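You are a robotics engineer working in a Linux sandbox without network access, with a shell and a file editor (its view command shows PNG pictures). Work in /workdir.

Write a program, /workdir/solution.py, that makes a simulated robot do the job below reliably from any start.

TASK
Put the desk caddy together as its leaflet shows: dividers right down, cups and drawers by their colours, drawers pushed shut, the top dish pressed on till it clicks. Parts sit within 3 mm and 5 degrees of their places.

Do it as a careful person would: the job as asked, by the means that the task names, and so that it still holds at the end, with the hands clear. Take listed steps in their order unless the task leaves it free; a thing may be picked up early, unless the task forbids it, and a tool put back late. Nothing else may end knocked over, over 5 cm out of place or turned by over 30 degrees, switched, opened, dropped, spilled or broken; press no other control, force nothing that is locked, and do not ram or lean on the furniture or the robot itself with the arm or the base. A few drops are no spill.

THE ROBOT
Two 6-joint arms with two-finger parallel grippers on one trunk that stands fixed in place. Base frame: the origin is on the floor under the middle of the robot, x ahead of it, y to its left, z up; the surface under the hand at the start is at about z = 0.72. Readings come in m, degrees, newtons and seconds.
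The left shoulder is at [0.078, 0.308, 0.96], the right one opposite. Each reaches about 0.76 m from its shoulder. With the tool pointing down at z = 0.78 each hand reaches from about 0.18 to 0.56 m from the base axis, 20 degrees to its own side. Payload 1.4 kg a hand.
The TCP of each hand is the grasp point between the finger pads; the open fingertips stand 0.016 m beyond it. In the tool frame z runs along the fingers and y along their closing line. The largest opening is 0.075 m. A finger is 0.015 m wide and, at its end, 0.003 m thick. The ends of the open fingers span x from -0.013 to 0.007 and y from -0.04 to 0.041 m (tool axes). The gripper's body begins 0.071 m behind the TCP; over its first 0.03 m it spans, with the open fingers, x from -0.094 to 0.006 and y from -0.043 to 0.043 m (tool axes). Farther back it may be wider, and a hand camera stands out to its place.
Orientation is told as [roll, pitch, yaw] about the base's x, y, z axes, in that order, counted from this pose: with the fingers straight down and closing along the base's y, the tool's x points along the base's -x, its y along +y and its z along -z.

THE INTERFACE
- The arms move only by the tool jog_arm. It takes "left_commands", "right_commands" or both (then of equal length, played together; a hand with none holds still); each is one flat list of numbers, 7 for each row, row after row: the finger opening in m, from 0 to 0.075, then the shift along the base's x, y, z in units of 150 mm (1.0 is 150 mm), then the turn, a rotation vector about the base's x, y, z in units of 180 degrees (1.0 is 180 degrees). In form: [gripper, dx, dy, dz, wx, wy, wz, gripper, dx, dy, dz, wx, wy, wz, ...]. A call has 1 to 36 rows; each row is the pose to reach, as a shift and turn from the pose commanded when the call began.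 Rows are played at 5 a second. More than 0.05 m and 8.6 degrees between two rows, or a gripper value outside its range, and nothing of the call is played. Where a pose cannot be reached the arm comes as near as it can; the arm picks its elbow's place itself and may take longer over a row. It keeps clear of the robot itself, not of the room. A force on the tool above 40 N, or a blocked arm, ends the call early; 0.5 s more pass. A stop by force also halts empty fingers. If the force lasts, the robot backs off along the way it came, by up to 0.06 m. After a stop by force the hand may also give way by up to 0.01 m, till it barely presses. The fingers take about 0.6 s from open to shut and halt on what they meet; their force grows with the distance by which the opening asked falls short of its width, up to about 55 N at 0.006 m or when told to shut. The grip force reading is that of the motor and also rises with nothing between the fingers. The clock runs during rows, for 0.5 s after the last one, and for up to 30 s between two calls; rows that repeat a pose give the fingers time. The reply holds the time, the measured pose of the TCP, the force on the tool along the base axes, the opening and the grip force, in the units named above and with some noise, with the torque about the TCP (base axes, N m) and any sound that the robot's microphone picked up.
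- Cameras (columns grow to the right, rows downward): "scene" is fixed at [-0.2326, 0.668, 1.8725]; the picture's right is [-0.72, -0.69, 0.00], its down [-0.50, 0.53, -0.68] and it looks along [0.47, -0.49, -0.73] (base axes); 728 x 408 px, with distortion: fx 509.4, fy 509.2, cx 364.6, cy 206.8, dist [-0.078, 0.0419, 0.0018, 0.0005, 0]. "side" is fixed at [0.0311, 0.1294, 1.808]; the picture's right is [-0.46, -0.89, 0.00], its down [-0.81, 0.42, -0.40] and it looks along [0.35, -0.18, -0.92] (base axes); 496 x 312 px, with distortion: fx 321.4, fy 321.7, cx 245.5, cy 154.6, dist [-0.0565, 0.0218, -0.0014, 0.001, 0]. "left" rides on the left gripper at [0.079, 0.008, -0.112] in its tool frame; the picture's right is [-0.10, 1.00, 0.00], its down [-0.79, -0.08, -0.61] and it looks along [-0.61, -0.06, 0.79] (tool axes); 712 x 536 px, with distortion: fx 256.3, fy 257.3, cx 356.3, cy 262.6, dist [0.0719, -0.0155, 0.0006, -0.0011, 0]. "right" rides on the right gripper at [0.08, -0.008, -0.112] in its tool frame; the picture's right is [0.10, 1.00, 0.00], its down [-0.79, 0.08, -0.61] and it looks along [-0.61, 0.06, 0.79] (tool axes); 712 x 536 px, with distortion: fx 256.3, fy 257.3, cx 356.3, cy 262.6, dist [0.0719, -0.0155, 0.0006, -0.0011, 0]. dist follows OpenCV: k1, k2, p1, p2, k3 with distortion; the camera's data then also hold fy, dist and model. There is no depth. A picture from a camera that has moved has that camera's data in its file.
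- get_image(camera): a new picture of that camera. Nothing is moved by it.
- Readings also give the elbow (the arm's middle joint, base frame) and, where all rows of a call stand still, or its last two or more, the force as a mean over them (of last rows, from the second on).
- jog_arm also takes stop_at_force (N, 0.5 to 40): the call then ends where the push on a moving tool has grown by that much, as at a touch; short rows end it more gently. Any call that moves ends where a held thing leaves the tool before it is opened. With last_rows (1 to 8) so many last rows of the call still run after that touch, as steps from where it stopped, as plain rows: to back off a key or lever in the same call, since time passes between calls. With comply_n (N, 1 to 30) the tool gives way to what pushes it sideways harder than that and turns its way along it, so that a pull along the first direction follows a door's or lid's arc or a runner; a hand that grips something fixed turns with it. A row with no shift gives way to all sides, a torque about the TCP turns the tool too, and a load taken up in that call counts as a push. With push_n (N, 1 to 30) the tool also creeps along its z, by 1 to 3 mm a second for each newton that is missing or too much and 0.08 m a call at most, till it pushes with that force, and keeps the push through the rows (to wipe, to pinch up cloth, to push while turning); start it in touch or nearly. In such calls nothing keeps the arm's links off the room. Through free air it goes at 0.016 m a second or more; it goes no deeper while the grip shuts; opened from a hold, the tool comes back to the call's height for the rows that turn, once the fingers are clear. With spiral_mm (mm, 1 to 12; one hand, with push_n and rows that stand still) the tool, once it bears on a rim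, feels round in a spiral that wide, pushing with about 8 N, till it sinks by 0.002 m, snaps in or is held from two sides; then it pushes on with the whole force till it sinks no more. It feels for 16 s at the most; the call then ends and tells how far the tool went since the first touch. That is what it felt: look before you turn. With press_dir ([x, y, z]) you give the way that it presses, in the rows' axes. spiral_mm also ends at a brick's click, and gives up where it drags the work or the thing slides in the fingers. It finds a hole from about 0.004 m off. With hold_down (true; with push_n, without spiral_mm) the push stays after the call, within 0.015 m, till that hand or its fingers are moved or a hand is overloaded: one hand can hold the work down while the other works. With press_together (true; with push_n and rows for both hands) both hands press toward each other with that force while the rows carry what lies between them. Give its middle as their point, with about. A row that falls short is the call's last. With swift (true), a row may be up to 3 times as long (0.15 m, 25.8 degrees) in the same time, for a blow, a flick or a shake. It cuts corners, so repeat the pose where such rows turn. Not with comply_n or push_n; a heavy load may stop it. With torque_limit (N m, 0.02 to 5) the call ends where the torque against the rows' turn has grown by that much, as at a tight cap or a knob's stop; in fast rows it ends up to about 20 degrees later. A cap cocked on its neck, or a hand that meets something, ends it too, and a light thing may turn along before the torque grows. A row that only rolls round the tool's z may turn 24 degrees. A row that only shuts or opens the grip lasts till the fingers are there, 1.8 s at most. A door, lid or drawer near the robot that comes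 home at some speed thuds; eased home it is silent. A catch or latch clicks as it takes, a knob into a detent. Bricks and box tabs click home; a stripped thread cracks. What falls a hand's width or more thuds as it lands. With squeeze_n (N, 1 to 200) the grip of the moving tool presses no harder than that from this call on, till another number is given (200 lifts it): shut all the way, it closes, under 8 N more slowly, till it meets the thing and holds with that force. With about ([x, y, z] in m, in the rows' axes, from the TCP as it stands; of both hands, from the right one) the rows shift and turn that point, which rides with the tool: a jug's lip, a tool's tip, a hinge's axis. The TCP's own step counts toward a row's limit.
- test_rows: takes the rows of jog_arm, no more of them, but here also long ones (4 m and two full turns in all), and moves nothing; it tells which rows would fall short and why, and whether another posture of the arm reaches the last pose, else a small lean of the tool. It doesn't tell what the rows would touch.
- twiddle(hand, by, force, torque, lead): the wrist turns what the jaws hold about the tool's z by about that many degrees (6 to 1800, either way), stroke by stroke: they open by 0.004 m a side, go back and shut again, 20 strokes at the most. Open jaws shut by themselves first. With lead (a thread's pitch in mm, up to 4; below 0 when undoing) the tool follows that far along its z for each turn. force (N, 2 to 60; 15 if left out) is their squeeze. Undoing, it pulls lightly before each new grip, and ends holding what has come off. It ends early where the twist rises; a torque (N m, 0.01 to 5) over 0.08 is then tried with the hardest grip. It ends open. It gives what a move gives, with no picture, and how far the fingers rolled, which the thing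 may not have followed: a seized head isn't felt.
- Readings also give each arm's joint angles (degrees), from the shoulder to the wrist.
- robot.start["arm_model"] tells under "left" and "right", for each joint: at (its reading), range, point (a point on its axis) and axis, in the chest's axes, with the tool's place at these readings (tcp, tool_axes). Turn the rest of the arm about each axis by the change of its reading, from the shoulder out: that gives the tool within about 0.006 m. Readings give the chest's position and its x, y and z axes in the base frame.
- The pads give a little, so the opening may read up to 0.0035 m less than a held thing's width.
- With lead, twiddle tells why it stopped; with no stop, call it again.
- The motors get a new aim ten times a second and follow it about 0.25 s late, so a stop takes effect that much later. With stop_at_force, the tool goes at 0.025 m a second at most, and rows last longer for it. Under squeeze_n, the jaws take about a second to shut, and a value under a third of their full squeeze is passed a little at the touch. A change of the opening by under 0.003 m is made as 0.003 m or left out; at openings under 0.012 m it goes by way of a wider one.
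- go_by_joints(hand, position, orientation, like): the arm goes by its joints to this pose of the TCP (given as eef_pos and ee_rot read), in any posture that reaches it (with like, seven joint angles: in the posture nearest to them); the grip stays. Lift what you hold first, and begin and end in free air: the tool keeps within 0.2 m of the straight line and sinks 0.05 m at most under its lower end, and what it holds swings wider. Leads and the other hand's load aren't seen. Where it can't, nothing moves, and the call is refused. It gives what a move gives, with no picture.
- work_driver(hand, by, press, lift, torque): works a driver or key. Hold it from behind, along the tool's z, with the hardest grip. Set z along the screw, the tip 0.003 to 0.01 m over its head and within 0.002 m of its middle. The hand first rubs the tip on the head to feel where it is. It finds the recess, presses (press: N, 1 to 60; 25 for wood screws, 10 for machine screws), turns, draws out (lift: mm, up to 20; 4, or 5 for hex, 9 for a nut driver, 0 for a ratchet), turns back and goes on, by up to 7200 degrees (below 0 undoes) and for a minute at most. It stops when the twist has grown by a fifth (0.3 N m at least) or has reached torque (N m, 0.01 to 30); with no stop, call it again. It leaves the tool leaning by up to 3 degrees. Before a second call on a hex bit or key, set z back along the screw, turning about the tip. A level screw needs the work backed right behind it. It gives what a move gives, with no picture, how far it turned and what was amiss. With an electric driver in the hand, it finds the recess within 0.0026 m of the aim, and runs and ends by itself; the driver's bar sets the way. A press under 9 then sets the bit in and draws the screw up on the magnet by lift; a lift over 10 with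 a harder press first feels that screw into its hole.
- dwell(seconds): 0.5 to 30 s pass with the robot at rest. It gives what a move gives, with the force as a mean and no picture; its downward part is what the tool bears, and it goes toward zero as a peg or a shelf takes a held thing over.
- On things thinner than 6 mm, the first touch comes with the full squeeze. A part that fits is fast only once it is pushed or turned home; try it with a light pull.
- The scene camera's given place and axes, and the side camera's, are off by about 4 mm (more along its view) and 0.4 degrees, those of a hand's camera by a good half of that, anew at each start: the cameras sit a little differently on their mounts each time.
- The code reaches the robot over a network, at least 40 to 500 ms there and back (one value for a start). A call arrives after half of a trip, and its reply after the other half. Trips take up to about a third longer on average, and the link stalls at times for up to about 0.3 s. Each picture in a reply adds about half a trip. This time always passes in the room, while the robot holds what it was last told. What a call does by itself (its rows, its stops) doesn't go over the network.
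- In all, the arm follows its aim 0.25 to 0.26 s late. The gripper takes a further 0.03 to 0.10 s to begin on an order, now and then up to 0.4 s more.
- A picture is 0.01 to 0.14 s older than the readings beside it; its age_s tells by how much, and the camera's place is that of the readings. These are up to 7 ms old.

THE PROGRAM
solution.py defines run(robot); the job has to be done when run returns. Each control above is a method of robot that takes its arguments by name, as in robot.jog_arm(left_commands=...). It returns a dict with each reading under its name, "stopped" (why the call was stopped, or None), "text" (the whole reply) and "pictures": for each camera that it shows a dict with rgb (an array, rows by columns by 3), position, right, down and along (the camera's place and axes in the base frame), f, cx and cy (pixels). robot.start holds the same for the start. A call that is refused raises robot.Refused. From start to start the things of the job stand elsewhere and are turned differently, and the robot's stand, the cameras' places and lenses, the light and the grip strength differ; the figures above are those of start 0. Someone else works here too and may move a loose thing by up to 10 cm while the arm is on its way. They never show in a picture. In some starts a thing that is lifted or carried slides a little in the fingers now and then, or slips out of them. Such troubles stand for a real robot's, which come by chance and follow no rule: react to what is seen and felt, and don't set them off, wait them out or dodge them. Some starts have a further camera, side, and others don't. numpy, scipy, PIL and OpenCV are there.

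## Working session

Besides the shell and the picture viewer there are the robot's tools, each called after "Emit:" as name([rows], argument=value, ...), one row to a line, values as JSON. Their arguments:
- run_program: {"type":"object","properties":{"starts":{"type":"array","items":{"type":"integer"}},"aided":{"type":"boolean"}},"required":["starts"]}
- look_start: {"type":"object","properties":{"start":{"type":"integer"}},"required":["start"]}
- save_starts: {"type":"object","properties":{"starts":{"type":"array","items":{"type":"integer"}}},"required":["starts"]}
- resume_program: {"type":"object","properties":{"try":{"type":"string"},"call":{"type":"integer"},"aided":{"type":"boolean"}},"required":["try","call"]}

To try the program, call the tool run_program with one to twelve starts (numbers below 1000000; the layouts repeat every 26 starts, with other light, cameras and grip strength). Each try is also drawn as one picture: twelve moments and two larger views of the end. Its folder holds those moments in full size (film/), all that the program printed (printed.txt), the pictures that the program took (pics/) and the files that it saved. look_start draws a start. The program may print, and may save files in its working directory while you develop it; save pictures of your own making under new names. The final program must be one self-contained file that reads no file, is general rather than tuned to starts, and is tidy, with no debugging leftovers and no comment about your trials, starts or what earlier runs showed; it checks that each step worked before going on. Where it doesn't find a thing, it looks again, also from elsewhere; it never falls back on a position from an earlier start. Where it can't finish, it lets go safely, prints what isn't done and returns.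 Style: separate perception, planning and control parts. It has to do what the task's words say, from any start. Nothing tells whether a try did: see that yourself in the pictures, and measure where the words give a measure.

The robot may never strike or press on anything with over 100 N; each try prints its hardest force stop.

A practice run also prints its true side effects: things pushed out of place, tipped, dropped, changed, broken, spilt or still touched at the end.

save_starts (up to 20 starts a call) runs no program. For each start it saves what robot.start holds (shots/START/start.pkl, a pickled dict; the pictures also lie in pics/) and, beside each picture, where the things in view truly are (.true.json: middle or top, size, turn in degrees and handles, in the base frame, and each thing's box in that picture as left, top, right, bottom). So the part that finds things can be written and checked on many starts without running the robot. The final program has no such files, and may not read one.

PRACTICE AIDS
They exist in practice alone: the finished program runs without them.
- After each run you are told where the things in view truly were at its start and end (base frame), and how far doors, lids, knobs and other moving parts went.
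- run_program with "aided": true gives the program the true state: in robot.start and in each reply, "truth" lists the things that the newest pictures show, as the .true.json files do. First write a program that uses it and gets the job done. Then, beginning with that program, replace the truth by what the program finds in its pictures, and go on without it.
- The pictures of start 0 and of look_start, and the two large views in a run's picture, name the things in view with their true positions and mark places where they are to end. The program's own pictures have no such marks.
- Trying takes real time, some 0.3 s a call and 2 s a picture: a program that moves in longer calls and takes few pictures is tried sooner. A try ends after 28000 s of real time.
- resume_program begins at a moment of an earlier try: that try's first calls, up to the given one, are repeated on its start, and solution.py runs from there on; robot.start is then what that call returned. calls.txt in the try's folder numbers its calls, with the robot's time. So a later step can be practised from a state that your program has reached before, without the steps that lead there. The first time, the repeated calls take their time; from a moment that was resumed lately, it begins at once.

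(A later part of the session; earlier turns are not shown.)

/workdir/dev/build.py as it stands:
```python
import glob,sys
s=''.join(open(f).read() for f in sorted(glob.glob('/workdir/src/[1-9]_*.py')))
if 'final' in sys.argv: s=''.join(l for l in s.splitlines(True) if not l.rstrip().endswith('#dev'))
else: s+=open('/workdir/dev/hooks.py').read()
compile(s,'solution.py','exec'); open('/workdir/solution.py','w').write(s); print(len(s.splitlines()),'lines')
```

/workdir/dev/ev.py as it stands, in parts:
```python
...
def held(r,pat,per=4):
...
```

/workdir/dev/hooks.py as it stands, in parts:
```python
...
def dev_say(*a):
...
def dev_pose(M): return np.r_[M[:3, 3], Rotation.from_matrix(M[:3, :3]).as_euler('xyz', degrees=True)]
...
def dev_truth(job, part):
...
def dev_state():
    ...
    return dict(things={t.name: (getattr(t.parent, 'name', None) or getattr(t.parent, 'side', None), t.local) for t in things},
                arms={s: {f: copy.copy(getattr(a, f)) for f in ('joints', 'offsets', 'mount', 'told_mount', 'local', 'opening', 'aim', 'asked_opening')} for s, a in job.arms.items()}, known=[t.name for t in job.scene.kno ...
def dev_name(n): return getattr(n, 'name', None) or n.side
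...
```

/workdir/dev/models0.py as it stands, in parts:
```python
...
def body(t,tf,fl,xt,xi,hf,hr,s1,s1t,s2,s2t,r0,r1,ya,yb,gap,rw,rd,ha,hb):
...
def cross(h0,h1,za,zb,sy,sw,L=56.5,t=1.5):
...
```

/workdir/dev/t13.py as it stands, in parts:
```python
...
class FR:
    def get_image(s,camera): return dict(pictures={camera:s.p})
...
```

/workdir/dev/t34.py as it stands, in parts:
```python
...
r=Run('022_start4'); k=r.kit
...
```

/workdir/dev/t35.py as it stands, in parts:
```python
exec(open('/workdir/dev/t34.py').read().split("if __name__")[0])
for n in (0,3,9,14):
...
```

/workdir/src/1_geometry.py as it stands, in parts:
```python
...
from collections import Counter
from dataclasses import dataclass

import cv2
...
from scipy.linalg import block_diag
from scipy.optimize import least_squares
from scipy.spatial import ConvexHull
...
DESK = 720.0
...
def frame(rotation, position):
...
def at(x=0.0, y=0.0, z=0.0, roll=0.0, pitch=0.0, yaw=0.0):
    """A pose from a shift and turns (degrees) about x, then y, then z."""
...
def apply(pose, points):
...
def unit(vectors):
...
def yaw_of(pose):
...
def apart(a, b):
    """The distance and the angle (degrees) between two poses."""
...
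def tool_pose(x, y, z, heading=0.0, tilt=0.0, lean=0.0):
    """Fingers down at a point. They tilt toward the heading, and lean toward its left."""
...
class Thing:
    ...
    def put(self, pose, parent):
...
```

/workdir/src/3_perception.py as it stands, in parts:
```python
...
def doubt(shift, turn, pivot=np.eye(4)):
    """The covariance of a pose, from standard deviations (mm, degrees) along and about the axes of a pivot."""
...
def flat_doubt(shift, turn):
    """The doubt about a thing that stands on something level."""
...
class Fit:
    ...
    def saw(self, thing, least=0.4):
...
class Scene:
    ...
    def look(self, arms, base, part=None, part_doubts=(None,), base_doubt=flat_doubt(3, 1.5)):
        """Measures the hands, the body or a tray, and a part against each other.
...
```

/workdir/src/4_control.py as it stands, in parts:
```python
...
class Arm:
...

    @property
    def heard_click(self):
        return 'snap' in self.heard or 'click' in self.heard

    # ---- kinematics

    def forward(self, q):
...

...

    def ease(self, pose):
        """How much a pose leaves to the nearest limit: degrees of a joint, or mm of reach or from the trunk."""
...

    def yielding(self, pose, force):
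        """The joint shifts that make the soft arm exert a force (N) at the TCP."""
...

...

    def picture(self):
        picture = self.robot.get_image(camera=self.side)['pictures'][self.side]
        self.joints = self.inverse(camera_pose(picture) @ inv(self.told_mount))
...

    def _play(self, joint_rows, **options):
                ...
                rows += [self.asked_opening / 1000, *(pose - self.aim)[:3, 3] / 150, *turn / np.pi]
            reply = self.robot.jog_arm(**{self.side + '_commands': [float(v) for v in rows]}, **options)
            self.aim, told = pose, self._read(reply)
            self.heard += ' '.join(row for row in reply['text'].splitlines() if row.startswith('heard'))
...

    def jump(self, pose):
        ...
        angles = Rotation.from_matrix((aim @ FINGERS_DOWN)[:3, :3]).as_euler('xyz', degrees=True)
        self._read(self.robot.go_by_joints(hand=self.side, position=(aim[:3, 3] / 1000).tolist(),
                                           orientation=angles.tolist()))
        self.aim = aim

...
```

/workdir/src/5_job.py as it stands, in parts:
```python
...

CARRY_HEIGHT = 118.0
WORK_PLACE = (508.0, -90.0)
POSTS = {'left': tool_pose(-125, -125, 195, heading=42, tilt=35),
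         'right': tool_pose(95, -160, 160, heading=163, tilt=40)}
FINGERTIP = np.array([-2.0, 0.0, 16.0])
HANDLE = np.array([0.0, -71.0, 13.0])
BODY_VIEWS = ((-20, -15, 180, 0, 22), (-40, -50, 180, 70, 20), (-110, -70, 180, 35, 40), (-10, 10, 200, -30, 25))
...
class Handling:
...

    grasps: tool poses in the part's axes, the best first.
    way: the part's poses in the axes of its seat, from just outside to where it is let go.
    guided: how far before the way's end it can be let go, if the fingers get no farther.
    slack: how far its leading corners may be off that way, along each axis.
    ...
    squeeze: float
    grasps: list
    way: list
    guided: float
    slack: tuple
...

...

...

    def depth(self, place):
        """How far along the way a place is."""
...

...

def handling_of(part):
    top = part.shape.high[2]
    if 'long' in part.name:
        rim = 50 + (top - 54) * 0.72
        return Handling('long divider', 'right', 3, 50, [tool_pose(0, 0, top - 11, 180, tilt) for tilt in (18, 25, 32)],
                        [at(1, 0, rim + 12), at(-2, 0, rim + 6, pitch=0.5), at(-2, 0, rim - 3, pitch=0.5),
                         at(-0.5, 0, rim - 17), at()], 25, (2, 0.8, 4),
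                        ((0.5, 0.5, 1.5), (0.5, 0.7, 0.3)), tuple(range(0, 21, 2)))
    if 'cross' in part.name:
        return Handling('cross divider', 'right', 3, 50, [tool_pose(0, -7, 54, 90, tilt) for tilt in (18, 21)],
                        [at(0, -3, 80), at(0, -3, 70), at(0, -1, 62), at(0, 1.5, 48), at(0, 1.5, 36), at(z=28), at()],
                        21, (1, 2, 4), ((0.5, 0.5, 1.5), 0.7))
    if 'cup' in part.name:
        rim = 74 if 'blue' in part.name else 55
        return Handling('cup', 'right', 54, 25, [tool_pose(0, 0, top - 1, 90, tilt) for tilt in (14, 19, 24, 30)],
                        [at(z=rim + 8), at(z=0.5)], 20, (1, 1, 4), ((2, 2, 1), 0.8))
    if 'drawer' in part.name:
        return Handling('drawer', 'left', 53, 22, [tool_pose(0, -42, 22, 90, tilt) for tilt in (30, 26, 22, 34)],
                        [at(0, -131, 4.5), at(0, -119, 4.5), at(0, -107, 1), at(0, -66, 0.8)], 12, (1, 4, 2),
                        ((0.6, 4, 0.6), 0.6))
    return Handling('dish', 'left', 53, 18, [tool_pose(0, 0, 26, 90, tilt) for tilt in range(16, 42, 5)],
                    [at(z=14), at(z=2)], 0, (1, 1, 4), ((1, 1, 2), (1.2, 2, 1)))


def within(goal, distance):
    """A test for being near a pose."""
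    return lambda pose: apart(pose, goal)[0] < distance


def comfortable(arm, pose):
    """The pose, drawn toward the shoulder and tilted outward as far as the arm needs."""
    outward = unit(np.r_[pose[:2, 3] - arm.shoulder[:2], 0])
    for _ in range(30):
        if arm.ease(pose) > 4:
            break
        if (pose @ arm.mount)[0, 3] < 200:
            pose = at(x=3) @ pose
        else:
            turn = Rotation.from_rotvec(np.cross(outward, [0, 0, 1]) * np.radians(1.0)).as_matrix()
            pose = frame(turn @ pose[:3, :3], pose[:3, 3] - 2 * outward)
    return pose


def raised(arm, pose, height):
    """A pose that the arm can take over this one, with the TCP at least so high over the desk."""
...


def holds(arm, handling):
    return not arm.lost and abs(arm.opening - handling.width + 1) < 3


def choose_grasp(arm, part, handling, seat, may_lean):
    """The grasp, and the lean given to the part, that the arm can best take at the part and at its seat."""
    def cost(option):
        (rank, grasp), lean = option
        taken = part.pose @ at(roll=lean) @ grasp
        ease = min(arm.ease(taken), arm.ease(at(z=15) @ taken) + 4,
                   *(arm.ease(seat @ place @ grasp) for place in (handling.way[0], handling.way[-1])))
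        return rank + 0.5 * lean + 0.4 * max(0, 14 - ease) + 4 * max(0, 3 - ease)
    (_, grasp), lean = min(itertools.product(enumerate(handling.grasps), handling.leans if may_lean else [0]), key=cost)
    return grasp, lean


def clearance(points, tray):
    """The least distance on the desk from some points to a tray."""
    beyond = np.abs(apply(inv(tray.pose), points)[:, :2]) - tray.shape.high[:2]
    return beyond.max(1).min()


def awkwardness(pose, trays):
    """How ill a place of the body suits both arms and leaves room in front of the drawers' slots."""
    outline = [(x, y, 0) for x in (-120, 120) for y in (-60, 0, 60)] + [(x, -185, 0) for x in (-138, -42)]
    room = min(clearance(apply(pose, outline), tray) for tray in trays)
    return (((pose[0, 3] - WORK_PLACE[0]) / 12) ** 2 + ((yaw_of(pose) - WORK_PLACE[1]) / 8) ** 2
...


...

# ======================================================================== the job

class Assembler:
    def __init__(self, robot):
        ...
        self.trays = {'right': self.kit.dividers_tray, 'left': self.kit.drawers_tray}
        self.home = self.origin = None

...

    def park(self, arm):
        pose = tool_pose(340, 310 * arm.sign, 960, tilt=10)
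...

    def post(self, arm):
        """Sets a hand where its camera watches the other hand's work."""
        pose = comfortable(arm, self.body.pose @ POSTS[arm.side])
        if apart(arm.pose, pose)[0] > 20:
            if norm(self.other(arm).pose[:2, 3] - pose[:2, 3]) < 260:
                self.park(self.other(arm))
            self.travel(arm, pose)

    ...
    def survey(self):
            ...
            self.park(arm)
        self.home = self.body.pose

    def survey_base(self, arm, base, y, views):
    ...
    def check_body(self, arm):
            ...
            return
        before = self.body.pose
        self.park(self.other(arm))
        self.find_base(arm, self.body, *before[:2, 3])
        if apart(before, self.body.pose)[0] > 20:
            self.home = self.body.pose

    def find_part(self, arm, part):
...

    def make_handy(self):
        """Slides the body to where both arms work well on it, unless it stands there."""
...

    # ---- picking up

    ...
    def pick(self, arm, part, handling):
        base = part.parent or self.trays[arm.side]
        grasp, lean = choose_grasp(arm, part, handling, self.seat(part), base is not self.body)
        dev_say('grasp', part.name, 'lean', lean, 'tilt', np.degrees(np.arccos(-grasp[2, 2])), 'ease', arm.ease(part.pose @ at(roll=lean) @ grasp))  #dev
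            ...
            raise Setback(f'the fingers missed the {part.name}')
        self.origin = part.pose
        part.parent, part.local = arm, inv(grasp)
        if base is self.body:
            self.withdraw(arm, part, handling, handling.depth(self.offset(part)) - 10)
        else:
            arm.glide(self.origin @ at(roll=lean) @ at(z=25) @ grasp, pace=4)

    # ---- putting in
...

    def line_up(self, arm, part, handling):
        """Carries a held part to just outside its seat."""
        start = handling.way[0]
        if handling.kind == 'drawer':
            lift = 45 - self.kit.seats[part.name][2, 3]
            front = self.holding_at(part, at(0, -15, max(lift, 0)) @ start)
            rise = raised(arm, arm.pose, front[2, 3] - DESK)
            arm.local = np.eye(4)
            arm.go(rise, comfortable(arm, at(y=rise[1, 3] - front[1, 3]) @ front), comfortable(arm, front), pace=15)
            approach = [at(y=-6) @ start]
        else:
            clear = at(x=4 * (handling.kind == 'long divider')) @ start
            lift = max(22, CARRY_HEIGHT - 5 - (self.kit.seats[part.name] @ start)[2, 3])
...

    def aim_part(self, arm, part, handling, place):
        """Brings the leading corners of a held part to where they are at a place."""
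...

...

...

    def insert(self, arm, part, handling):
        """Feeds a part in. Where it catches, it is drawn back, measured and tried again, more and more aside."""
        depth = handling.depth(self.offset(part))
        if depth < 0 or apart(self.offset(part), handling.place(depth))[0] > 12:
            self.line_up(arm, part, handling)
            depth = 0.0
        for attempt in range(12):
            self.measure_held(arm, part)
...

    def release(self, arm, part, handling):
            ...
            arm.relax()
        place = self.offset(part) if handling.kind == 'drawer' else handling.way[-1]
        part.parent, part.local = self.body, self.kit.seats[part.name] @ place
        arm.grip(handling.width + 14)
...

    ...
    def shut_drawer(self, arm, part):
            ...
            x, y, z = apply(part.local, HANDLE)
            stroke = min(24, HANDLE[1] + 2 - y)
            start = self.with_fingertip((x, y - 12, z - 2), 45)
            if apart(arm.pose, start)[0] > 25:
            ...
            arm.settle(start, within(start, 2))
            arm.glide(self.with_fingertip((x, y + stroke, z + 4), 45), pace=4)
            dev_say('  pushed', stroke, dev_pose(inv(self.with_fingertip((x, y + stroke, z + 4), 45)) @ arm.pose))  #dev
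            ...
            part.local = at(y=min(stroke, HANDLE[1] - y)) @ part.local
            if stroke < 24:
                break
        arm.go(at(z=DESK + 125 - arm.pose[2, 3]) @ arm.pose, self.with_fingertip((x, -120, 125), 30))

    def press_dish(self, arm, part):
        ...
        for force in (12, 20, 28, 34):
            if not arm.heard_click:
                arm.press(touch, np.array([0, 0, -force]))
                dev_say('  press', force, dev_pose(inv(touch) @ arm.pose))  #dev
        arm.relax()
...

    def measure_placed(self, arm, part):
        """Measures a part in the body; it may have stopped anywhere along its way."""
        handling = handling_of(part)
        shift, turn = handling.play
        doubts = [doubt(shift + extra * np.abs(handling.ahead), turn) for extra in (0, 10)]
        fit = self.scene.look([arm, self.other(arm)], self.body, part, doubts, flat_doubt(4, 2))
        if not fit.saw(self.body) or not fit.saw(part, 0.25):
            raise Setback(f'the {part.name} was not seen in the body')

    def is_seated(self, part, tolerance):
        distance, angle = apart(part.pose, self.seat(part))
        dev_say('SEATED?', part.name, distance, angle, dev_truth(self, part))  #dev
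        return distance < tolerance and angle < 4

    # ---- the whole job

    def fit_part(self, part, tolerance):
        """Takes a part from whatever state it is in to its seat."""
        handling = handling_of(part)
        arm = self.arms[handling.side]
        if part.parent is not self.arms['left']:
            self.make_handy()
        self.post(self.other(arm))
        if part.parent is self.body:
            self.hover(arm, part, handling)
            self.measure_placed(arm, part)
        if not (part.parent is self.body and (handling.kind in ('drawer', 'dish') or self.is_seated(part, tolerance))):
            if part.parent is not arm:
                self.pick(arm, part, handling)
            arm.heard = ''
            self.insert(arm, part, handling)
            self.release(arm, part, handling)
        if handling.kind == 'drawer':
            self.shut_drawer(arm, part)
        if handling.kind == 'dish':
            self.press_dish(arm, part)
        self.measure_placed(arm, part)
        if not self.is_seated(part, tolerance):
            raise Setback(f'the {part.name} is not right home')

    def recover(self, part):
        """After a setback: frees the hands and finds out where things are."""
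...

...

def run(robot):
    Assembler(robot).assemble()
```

```bash
cd /workdir; python3 - <<'E'
p='src/5_job.py'; s=open(p).read()
def rep(a,b,n=1):
    global s
    assert s.count(a)>=1,a
    s=s.replace(a,b) if n==0 else s.replace(a,b,n)
def between(a,b,new):
    global s
    i=s.index(a); j=s.index(b,i); s=s[:i]+new+s[j:]
between("CARRY_HEIGHT =","FINGERTIP =",'''CARRY_HEIGHT = 118.0
DRAWER_HEIGHT = 45.0
SQUARE_ON = -90.0
LEFT_POST = tool_pose(-125, -125, 195, heading=42, tilt=35)
RIGHT_POST = tool_pose(95, -160, 160, heading=163, tilt=40)
''')
rep('''    grasps: tool poses in the part's axes, the best first.
''','''    grasps: tool poses in the part's axes, the best first.
    post: where the other hand watches from, in the body's axes.
''')
rep("    grasps: list\n","    grasps: list\n    post: np.ndarray\n")
rep('''    def depth(self, place):''','''    @property
    def porch(self):
        """Where a part is carried to before it is measured."""
        return at(*-15 * self.ahead) @ self.way[0]

    def depth(self, place):''')
between("def handling_of(part):","def within(",'''@cache
def handling_of(part):
    top = part.shape.high[2]
    if 'long' in part.name:
        rim = 50 + (top - 54) * 0.72
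        return Handling(
            'long divider', 'right', 3, 50, [tool_pose(0, 0, top - 11, 180, tilt) for tilt in (18, 25, 32)], LEFT_POST,
            way=[at(1, 0, rim + 12), at(-2, 0, rim + 6, pitch=0.5), at(-2, 0, rim - 3, pitch=0.5),
                 at(-0.5, 0, rim - 17), at()],
            guided=25, slack=(2, 0.8, 4), play=((0.5, 0.5, 1.5), (0.5, 0.7, 0.3)), leans=tuple(range(0, 21, 2)))
    if 'cross' in part.name:
        return Handling(
            'cross divider', 'right', 3, 50, [tool_pose(0, -7, 54, 90, tilt) for tilt in (18, 21)], LEFT_POST,
            way=[at(0, -3, 80), at(0, -3, 70), at(0, -1, 62), at(0, 1.5, 48), at(0, 1.5, 36), at(z=28), at()],
            guided=21, slack=(1, 2, 4), play=((0.5, 0.5, 1.5), 0.7))
    if 'cup' in part.name:
        rim = 74 if 'blue' in part.name else 55
        return Handling(
            'cup', 'right', 54, 25, [tool_pose(0, 0, top - 1, 90, tilt) for tilt in (14, 19, 24, 30)], LEFT_POST,
            way=[at(z=rim + 8), at(z=0.5)], guided=20, slack=(1, 1, 4), play=((2, 2, 1), 0.8))
    if 'drawer' in part.name:
        return Handling(
            'drawer', 'left', 53, 22, [tool_pose(0, -42, 22, 90, tilt) for tilt in (30, 26, 22)], RIGHT_POST,
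            way=[at(0, -131, 7), at(0, -116, 7), at(0, -107, 2), at(0, -95, 0.8), at(0, -66, 0.8)],
            guided=12, slack=(1, 4, 2), play=((0.4, 4, 0.25), 0.3))
    return Handling(
        'dish', 'left', 53, 18, [tool_pose(0, 0, 26, 90, tilt) for tilt in range(16, 42, 5)], at(z=40) @ RIGHT_POST,
        way=[at(0, 2.5, 14), at(0, 2.5, 3), at(0, -3, 0)], guided=0, slack=(1, 1.6, 4), play=((1, 1, 2), (1.2, 1, 0.6)))


''')
between("def comfortable(","def raised(",'''def comfortable(arm, pose):
    """The pose, moved off the trunk, or drawn toward the shoulder and tilted outward, as far as the arm needs."""
    outward = unit(np.r_[pose[:2, 3] - arm.shoulder[:2], 0])
    turn = Rotation.from_rotvec(np.cross(outward, [0, 0, 1]) * np.radians(1.0)).as_matrix()
    for _ in range(40):
        if arm.ease(pose) > 4:
            break
        if arm.room_from_trunk(pose) <= 4:
            pose = at(x=3) @ pose
        else:
            pose = frame(turn @ pose[:3, :3], pose[:3, 3] - 2 * outward)
    return pose


''')
between("def holds(","def clearance(",'''def holds(arm, handling):
    return not arm.lost and max(1, handling.width - 4) < arm.opening < handling.width + 6


def ease_of_way(arm, handling, seat, grasp):
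    return min(arm.ease(seat @ place @ grasp) for place in (handling.porch, handling.way[-1]))


def choose_grasp(arm, part, seat, may_lean):
    """The grasp, and the lean given to the part, that the arm can best take at the part and at its seat."""
    handling = handling_of(part)

    def cost(option):
        (rank, grasp), lean = option
        taken = part.pose @ at(roll=lean) @ grasp
        ease = min(arm.ease(taken), arm.ease(at(z=15) @ taken) + 4, ease_of_way(arm, handling, seat, grasp) + 3)
        return rank + 0.5 * lean + 0.4 * max(0, 11 - ease) + 4 * max(0, 3 - ease)
    (_, grasp), lean = min(itertools.product(enumerate(handling.grasps), handling.leans if may_lean else [0]), key=cost)
    return grasp, lean


''')
between("def awkwardness(","# ======================================================================== the job",'''def awkwardness(kit, pose, arm, parts):
    """How ill a place of the body suits an arm for some parts, and leaves room in front of the drawers' slots."""
    outline = [(x, y, 0) for x in (-120, 120) for y in (-60, 0, 60)] + [(x, -185, 0) for x in (-138, -42)]
    room = min(clearance(apply(pose, outline), tray) for tray in (kit.dividers_tray, kit.drawers_tray))
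    ease = min(max(ease_of_way(arm, handling_of(part), pose @ kit.seats[part.name], grasp) - 2 * rank
                   for rank, grasp in enumerate(handling_of(part).grasps)) for part in parts)
    return (max(0, 18 - ease) / 7) ** 2 + ((yaw_of(pose) - SQUARE_ON) / 8) ** 2 + (max(0, 22 - room) / 8) ** 2


def better_place(kit, arm, parts):
    """A place near the body's own that suits an arm clearly better for some parts, or None."""
    here = kit.body.pose
    bad = awkwardness(kit, here, arm, parts)
    if bad < 3:
        return None

    def cost(place):
        pose = at(*place[:2], DESK, yaw=place[2])
        distance, angle = apart(here, pose)
        return awkwardness(kit, pose, arm, parts) + (distance / 70) ** 2 + (angle / 40) ** 2
    simplex = np.array([515, here[1, 3], SQUARE_ON]) + np.vstack([np.zeros(3), np.diag([15, -15, 3])])
    x, y, yaw = minimize(cost, simplex[0], method='Nelder-Mead',
                         options={'initial_simplex': simplex, 'xatol': 1, 'fatol': 0.05}).x
    goal = at(x, y, DESK, yaw=yaw)
    dev_say('body', dev_pose(here), bad, dev_pose(goal), awkwardness(kit, goal, arm, parts))  #dev
    return goal if awkwardness(kit, goal, arm, parts) < bad - 2 else None


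''')
rep('''    def post(self, arm):
        """Sets a hand where its camera watches the other hand's work."""
        pose = comfortable(arm, self.body.pose @ POSTS[arm.side])''','''    def post(self, arm, handling):
        """Sets a hand where its camera watches the other hand's work."""
        pose = comfortable(arm, self.body.pose @ handling.post)''')
rep('''    def park(self, arm):''','''    def carry_low(self, arm, pose):
        """Takes a drawer to a pose by way of the desk's front, just high enough to pass over the other drawers."""
        height = max(DRAWER_HEIGHT + 22, pose[2, 3] - DESK)
        first, last = raised(arm, arm.pose, height), raised(arm, pose, height)
        lane = min(first[0, 3], last[0, 3])
        arm.local = np.eye(4)
        corners = [comfortable(arm, at(lane - last[0, 3], end[1, 3] - last[1, 3]) @ last) for end in (first, last)]
        arm.go(first, *corners, last, comfortable(arm, pose), pace=15)

    def park(self, arm):''')
between("    def make_handy(self):","    # ---- picking up",'''    def make_handy(self, arm, part):
        """Slides the body to where an arm works well on it, for this part and the arm's next ones."""
        parts = [p for p in self.kit.parts if p is part or handling_of(p).side == arm.side and p.parent is not self.body]
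        for _ in range(2):
            goal = better_place(self.kit, arm, parts)
            if goal is None:
                return
            if part.parent is self.arms['left']:
                self.set_down(arm, part)
            self.shift_body(goal)

''')
rep("choose_grasp(arm, part, handling, self.seat(part), base is not self.body)","choose_grasp(arm, part, self.seat(part), base is not self.body)")
rep('''        self.origin = part.pose
        part.parent, part.local = arm, inv(grasp)
        if base is self.body:
            self.withdraw(arm, part, handling, handling.depth(self.offset(part)) - 10)
        else:
            arm.glide(self.origin @ at(roll=lean) @ at(z=25) @ grasp, pace=4)
''','''        taken = part.pose
        part.parent, part.local = arm, inv(grasp)
        if base is self.body:
            self.withdraw(arm, part, handling, handling.depth(self.offset(part)) - 15)
        else:
            self.origin = taken
            arm.glide(taken @ at(roll=lean) @ at(z=25) @ grasp, pace=4)

    def set_down(self, arm, part):
        """Puts a held part back where it was taken from."""
        handling = handling_of(part)
        pose = self.origin @ inv(part.local)
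        (self.carry_low if handling.kind == 'drawer' else self.travel)(arm, comfortable(arm, at(z=25) @ pose))
        arm.glide(comfortable(arm, pose))
        arm.grip(handling.width + 14)
        part.put(self.origin, None)
        arm.glide(raised(arm, arm.pose, self.safe_height(arm)), pace=8)
''')
between("    def line_up(self","    def aim_part(",'''    def line_up(self, arm, part, handling):
        """Carries a held part to just outside its seat."""
        aside = at(x=4 * (handling.kind == 'long divider'))
        if handling.kind == 'drawer':
            self.carry_low(arm, self.holding_at(part, handling.porch))
        else:
            lift = max(7, CARRY_HEIGHT - 5 - (self.kit.seats[part.name] @ handling.porch)[2, 3])
            self.travel(arm, comfortable(arm, self.holding_at(part, at(z=lift) @ aside @ handling.porch)))
        self.measure_held(arm, part, 4, 2)
        arm.glide(self.holding_at(part, aside @ handling.place(-8)), self.holding_at(part, handling.way[0]), pace=4)

''')
rep('''    def insert(self, arm, part, handling):
        """Feeds a part in. Where it catches, it is drawn back, measured and tried again, more and more aside."""
        depth = handling.depth(self.offset(part))
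        if depth < 0 or apart(self.offset(part), handling.place(depth))[0] > 12:
            self.line_up(arm, part, handling)
            depth = 0.0
''','''    def is_on_its_way(self, part, handling):
        depth = handling.depth(self.offset(part))
        return depth > -5 and apart(self.offset(part), handling.place(depth))[0] < 15

    def insert(self, arm, part, handling):
        """Feeds a part in. Where it catches, it is drawn back, measured and tried again, more and more aside."""
        depth = max(0.0, handling.depth(self.offset(part)))
        if not self.is_on_its_way(part, handling):
            self.line_up(arm, part, handling)
            depth = 0.0
''')
rep("place = self.offset(part) if handling.kind == 'drawer' else handling.way[-1]\n        part.parent, part.local = self.body, self.kit.seats[part.name] @ place","place = self.offset(part) if handling.kind == 'drawer' else np.eye(4)\n        part.parent, part.local = self.body, self.kit.seats[part.name] @ place")
rep("stroke = min(24, HANDLE[1] + 2 - y)","stroke = 24 if y < HANDLE[1] - 28 else HANDLE[1] + 6 - y")
rep("            if stroke < 24:\n","            if y + stroke > HANDLE[1]:\n")
rep("z + 4), 45), pace=4)","z + 3), 45), pace=4)")
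rep("(x, y - 12, z - 2)","(x, y - 12, z - 3)")
between("    def measure_placed(self","    def recover(",'''    def measure_placed(self, arm, part):
        """Measures a part in the body; it may have stopped anywhere along its way."""
        handling = handling_of(part)
        shift, turn = handling.play
        short = min(0, self.offset(part)[:3, 3] @ handling.ahead)
        part.local = self.kit.seats[part.name] @ at(*short * handling.ahead)
        doubts = [doubt(shift + extra * np.abs(handling.ahead), turn) for extra in (0, 10)]
        fit = self.scene.look([arm, self.other(arm)], self.body, part, doubts, flat_doubt(4, 2))
        if not fit.saw(self.body) or not fit.saw(part, 0.25):
            raise Setback(f'the {part.name} was not seen in the body')

    def is_seated(self, arm, part, tolerance):
        distance, angle = apart(part.pose, self.seat(part))
        dev_say('SEATED?', part.name, distance, angle, dev_truth(self, part))  #dev
        if handling_of(part).kind == 'dish':
            return arm.heard_click
        return distance < tolerance and angle < 4

    # ---- the whole job

    def fit_part(self, part, tolerance):
        """Takes a part from whatever state it is in to its seat."""
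        handling = handling_of(part)
        arm = self.arms[handling.side]
        if part.parent is self.body:
            self.post(self.other(arm), handling)
            self.hover(arm, part, handling)
            self.measure_placed(arm, part)
            if self.is_seated(arm, part, tolerance):
                return
        if part.parent is not self.body or handling.kind != 'drawer':
            self.make_handy(arm, part)
            self.post(self.other(arm), handling)
            if part.parent is not arm:
                self.pick(arm, part, handling)
            arm.heard = ''
            self.insert(arm, part, handling)
            self.release(arm, part, handling)
        if handling.kind == 'drawer':
            self.shut_drawer(arm, part)
        if handling.kind == 'dish':
            self.press_dish(arm, part)
        self.measure_placed(arm, part)
        if not self.is_seated(arm, part, tolerance):
            raise Setback(f'the {part.name} is not right home')

''')
rep('''        if not arm.heard_click:
            raise Setback('the dish did not click')
''','')
between("    def recover(","def run(robot)",'''    def free_hands(self, part):
        """Takes both hands out of touch with everything but a part that is held."""
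        handling = handling_of(part)
        for arm in self.arms.values():
            arm.relax()
            if part.parent is arm and not holds(arm, handling):
                part.put(part.pose, None)
            if part.parent is not arm:
                if arm.asked_opening == 0:
                    arm.grip(arm.opening + 14)
                arm.glide(comfortable(arm, arm.pose @ at(z=-15)), pace=8)
            elif self.is_on_its_way(part, handling):
                self.withdraw(arm, part, handling, -15)
            if part.parent is not arm or handling.kind != 'drawer':
                arm.glide(raised(arm, arm.pose, self.safe_height(arm)), pace=8)

    def recover(self, part):
        """After a setback: frees the hands and finds out where things are."""
        arm = self.arms[handling_of(part).side]
        self.free_hands(part)
        self.check_body(self.other(arm) if part.parent is arm else arm)
        if part.parent not in (arm, self.body):
            self.find_part(arm, part)

    def persist(self, part):
        """Fits a part, trying again after each setback. Tells whether it is in its seat."""
        for attempt in range(ATTEMPTS):
            try:
                if attempt:
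                    self.recover(part)
                self.fit_part(part, 2.2 if attempt < 2 else 3.0)
                return True
            except Setback as setback:
                print(f'Setback: {setback}.')
                dev_say('SETBACK', setback)  #dev
        return False

    def stand_back(self):
        """Puts down what is still held and takes the hands away."""
        for part in self.kit.parts:
            if isinstance(part.parent, Arm):
                with suppress(Setback):
                    self.free_hands(part)
                with suppress(Setback):
                    if isinstance(part.parent, Arm):
                        self.set_down(part.parent, part)
        for arm in self.arms.values():
            with suppress(Setback):
                self.park(arm)

    def assemble(self):
        done = []
        try:
            self.survey()
            done = list(itertools.takewhile(self.persist, self.kit.parts))
            done = [part for part in done if handling_of(part).kind != 'drawer' or self.persist(part)]
        except Setback as setback:
            print(f'Setback: {setback}.')
        self.stand_back()
        print('Not done:', ', '.join(p.name for p in self.kit.parts if p not in done) or 'nothing')


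''')
rep("CARRY_HEIGHT = 118.0\n","ATTEMPTS = 6\nCARRY_HEIGHT = 118.0\n")
rep('''        before = self.body.pose
        self.park(self.other(arm))
        self.find_base(arm, self.body, *before[:2, 3])
        if apart(before, self.body.pose)[0] > 20:
            self.home = self.body.pose
''','''        self.clear_away(self.other(arm))
        self.find_base(arm, self.body, *self.body.pose[:2, 3])
''')
rep("        self.home = self.body.pose\n","")
rep("self.home = self.origin = None","self.origin = None")
rep('''    def post(self, arm, handling):''','''    def clear_away(self, arm):
        """Takes a hand out of the other's way; one that holds a drawer stays low."""
        if any(p.parent is arm and handling_of(p).kind == 'drawer' for p in self.kit.parts):
            self.carry_low(arm, tool_pose(arm.pose[0, 3], 250, DESK + DRAWER_HEIGHT + 22, tilt=26))
        else:
            self.park(arm)

    def post(self, arm, handling):''')
rep("""< 260:
                self.park(self.other(arm))""","""< 260:
                self.clear_away(self.other(arm))""")
open(p,'w').write(s)

p='src/4_control.py'; s=open(p).read()
between("    def ease(self, pose):","    def yielding",'''    def room_from_trunk(self, pose):
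        """How far the hand's camera stays from the trunk, both truly and by the readings."""
        cameras = [(tool @ self.mount)[:3, 3] for tool in (pose, self.forward(self.joints_for(pose)))]
        return min(max(x - 194, z - 950) for x, _, z in cameras)

    def ease(self, pose):
        """How much a pose leaves to the nearest limit: degrees of a joint, or mm of reach or from the trunk."""
        q = self.joints_for(pose)
        spare = np.degrees(np.minimum(q - JOINT_LIMITS[0], JOINT_LIMITS[1] - q))
        if q[2] < 0:
            bend = q[2] + min(0, self.offsets[2]) + np.pi / 2 - FOREARM_BEND
            spare[2] = UPPER_ARM / 2 * (1 - np.cos(bend) if bend > 0 else bend) - 1
        return min(*spare, self.room_from_trunk(pose))

''')
rep('''            reply = self.robot.jog_arm(**{self.side + '_commands': [float(v) for v in rows]}, **options)
''','''            reply = self._call('jog_arm', **{self.side + '_commands': [float(v) for v in rows]}, **options)
''')
rep('''    def picture(self):
        picture = self.robot.get_image(camera=self.side)['pictures'][self.side]''','''    def _call(self, control, **arguments):
        try:
            return getattr(self.robot, control)(**arguments)
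        except self.robot.Refused as refusal:
            raise Setback(f'the {self.side} arm refused: {refusal}') from refusal

    def picture(self):
        picture = self._call('get_image', camera=self.side)['pictures'][self.side]''')
rep('''self._read(self.robot.go_by_joints(hand=self.side, position=(aim[:3, 3] / 1000).tolist(),
                                           orientation=angles.tolist()))''','''self._read(self._call('go_by_joints', hand=self.side, position=(aim[:3, 3] / 1000).tolist(),
                              orientation=angles.tolist()))''')
open(p,'w').write(s)
p='src/1_geometry.py'; s=open(p).read()
rep("from dataclasses import dataclass\n","from contextlib import suppress\nfrom dataclasses import dataclass\nfrom functools import cache\n")
rep("import least_squares","import least_squares, minimize")
open(p,'w').write(s)
p='dev/hooks.py'; s=open(p).read(); rep(", home=job.home",""); open(p,'w').write(s)
p='dev/t34.py'; s=open(p).read()
s=s[:s.index("    trays=")]+'''    home=k.body.pose; s=''; t0=time.time()
    for side in('right','left'):
        a=r.arms[side]; parts=[p for p in k.parts if handling_of(p).side==side]
        g=better_place(k,a,parts)
        if g is not None: k.body.local=g; s+=f" >>{dev_pose(g)[[0,1,5]].round()}"
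        for p in parts[1:3]+parts[4:5] if side=='right' else parts[::3]:
            h=handling_of(p); seat=k.body.pose@k.seats[p.name]; gr,lean=choose_grasp(a,p,seat,True)
            s+=f" | {np.degrees(np.arccos(-gr[2,2])):.0f}{'/%d'%lean if lean else ''} {a.ease(p.pose@at(roll=lean)@gr):.0f},{ease_of_way(a,h,seat,gr):.0f}"
    print(n,dev_pose(home)[[0,1,5]].round(),s,'%.1fs'%(time.time()-t0))
'''
open(p,'w').write(s)
E
cd dev; python3 build.py; OMP_NUM_THREADS=1 python3 t34.py | sed -E 's/\. +/ /g; s/\.\]/]/g'
```

```text
1563 lines
0 [562 -61 -96]  >>[525 -69 -91] | 25/4 16,11 | 18 63,27 | 24 27,7 | 30 10,20 | 21 67,6 0.5s
1 [514 -27 -94]  | 25/12 12,13 | 18 67,15 | 30 33,21 | 30 24,14 | 16 53,14 0.0s
2 [502 -39 -95]  >>[501 -39 -90] | 18/6 10,11 | 18 65,30 | 24 35,14 >>[520 -49 -90] | 30 32,12 | 21 46,21 0.7s
3 [526 -26 -86]  >>[512 -33 -90] | 25/6 14,10 | 18 66,20 | 30 36,25 | 26 23,9 | 16 55,17 0.4s
4 [558 -29 -82]  >>[517 -39 -91] | 25/8 9,10 | 18 68,20 | 30 31,24 | 30 32,10 | 16 34,10 0.3s
5 [513 -43 -96]  >>[513 -43 -90] | 25/12 15,13 | 18 65,25 | 24 43,6 | 30 27,6 | 16 49,11 0.3s
6 [ 463 -95 -124]  >>[463 -95 -91] | 18/8 10,28 | 18 67,42 | 14 48,21 >>[518 -96 -91] | 30 33,12 | 26 59,15 0.7s
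7 [510 21 -93]  >>[489 5 -90] | 25/16 17,16 | 18 62,17 | 30 40,24 >>[519 5 -91] | 30 42,12 | 21 29,38 0.6s
8 [535 -32 -92]  >>[516 -41 -91] | 25/12 8,10 | 18 66,21 | 30 34,25 | 30 34,9 | 16 21,10 0.3s
9 [567 -35 -94]  >>[520 -45 -91] | 25/4 19,10 | 18 65,20 | 30 29,24 | 30 39,15 | 21 21,22 0.3s
10 missing
11 [564 -42 -62]  >>[519 -54 -90] | 25/8 10,11 | 18 64,25 | 30 40,28 | 22 13,21 | 21 67,19 0.4s
12 [565 -49 -91]  >>[523 -60 -91] | 25/10 17,11 | 18 66,25 | 30 34,28 | 30 26,17 | 21 61,12 0.4s
13 [547 -19 -88]  >>[516 -39 -90] | 25/8 7,10 | 18 66,21 | 30 30,25 | 30 13,9 | 16 55,11 0.4s
14 [502 -23 -97]  >>[502 -24 -90] | 25/2 11,17 | 18 67,24 | 24 41,6 >>[519 -26 -91] | 30 31,12 | 16 36,14 0.8s
15 [504 -49 -98]  | 18/8 19,20 | 18 67,28 | 24 41,18 | 30 36,14 | 16 18,7 0.0s
16 [537 -17 -94]  >>[512 -31 -90] | 25/8 18,10 | 18 68,19 | 30 31,23 | 26 39,9 | 16 23,18 0.3s
17 [547 -31 -88]  >>[512 -31 -90] | 25/2 10,10 | 18 59,20 | 30 7,24 | 26 50,9 | 26 16,44 0.3s
18 [547 -15 -98]  >>[514 -33 -90] | 25/8 10,10 | 18 63,19 | 30 42,24 | 30 25,7 | 16 52,16 0.4s
19 [504 -27 -91]  >>[504 -32 -88] | 25 13,14 | 18 58,27 | 24 8,8 >>[525 -31 -88] | 30 27,13 | 16 46,10 0.6s
20 [558 -34 -88]  >>[519 -50 -91] | 25/10 18,10 | 18 62,23 | 30 43,27 | 30 27,13 | 21 59,21 0.3s
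21 [541 -32 -99]  >>[517 -39 -91] | 25/2 18,10 | 18 63,20 | 30 18,24 | 30 30,11 | 16 40,9 0.3s
22 [ 521 -14 -108]  >>[507 -22 -91] | 25/6 16,12 | 18 63,19 | 30 22,24 | 22 18,10 | 16 58,25 0.4s
23 [ 557 -21 -114]  >>[518 -39 -91] | 25/14 16,9 | 18 64,19 | 30 38,23 | 30 26,12 | 16 51,8 0.4s
24 [567 -41 -82]  >>[521 -53 -91] | 25/8 16,10 | 18 67,23 | 30 33,27 | 30 20,15 | 21 64,17 0.4s
25 [ 493 -36 -104]  >>[494 -36 -91] | 18/8 12,16 | 18 66,31 | 24 42,19 >>[519 -36 -91] | 30 21,12 | 16 55,9 0.7s
```

```bash
cd /workdir; ls; wc -l src/*.py solution.py; cd dev; python3 build.py; python3 -c "
import ast;ast.parse(open('/workdir/solution.py').read());print('ok')"
```

```text
dev
pics
runs
shots
solution.py
src
start0
tools_summary.py
view
   164 src/1_geometry.py
   103 src/2_product.py
   418 src/3_perception.py
   204 src/4_control.py
   619 src/5_job.py
  1563 solution.py
  3071 total
1563 lines
ok
```

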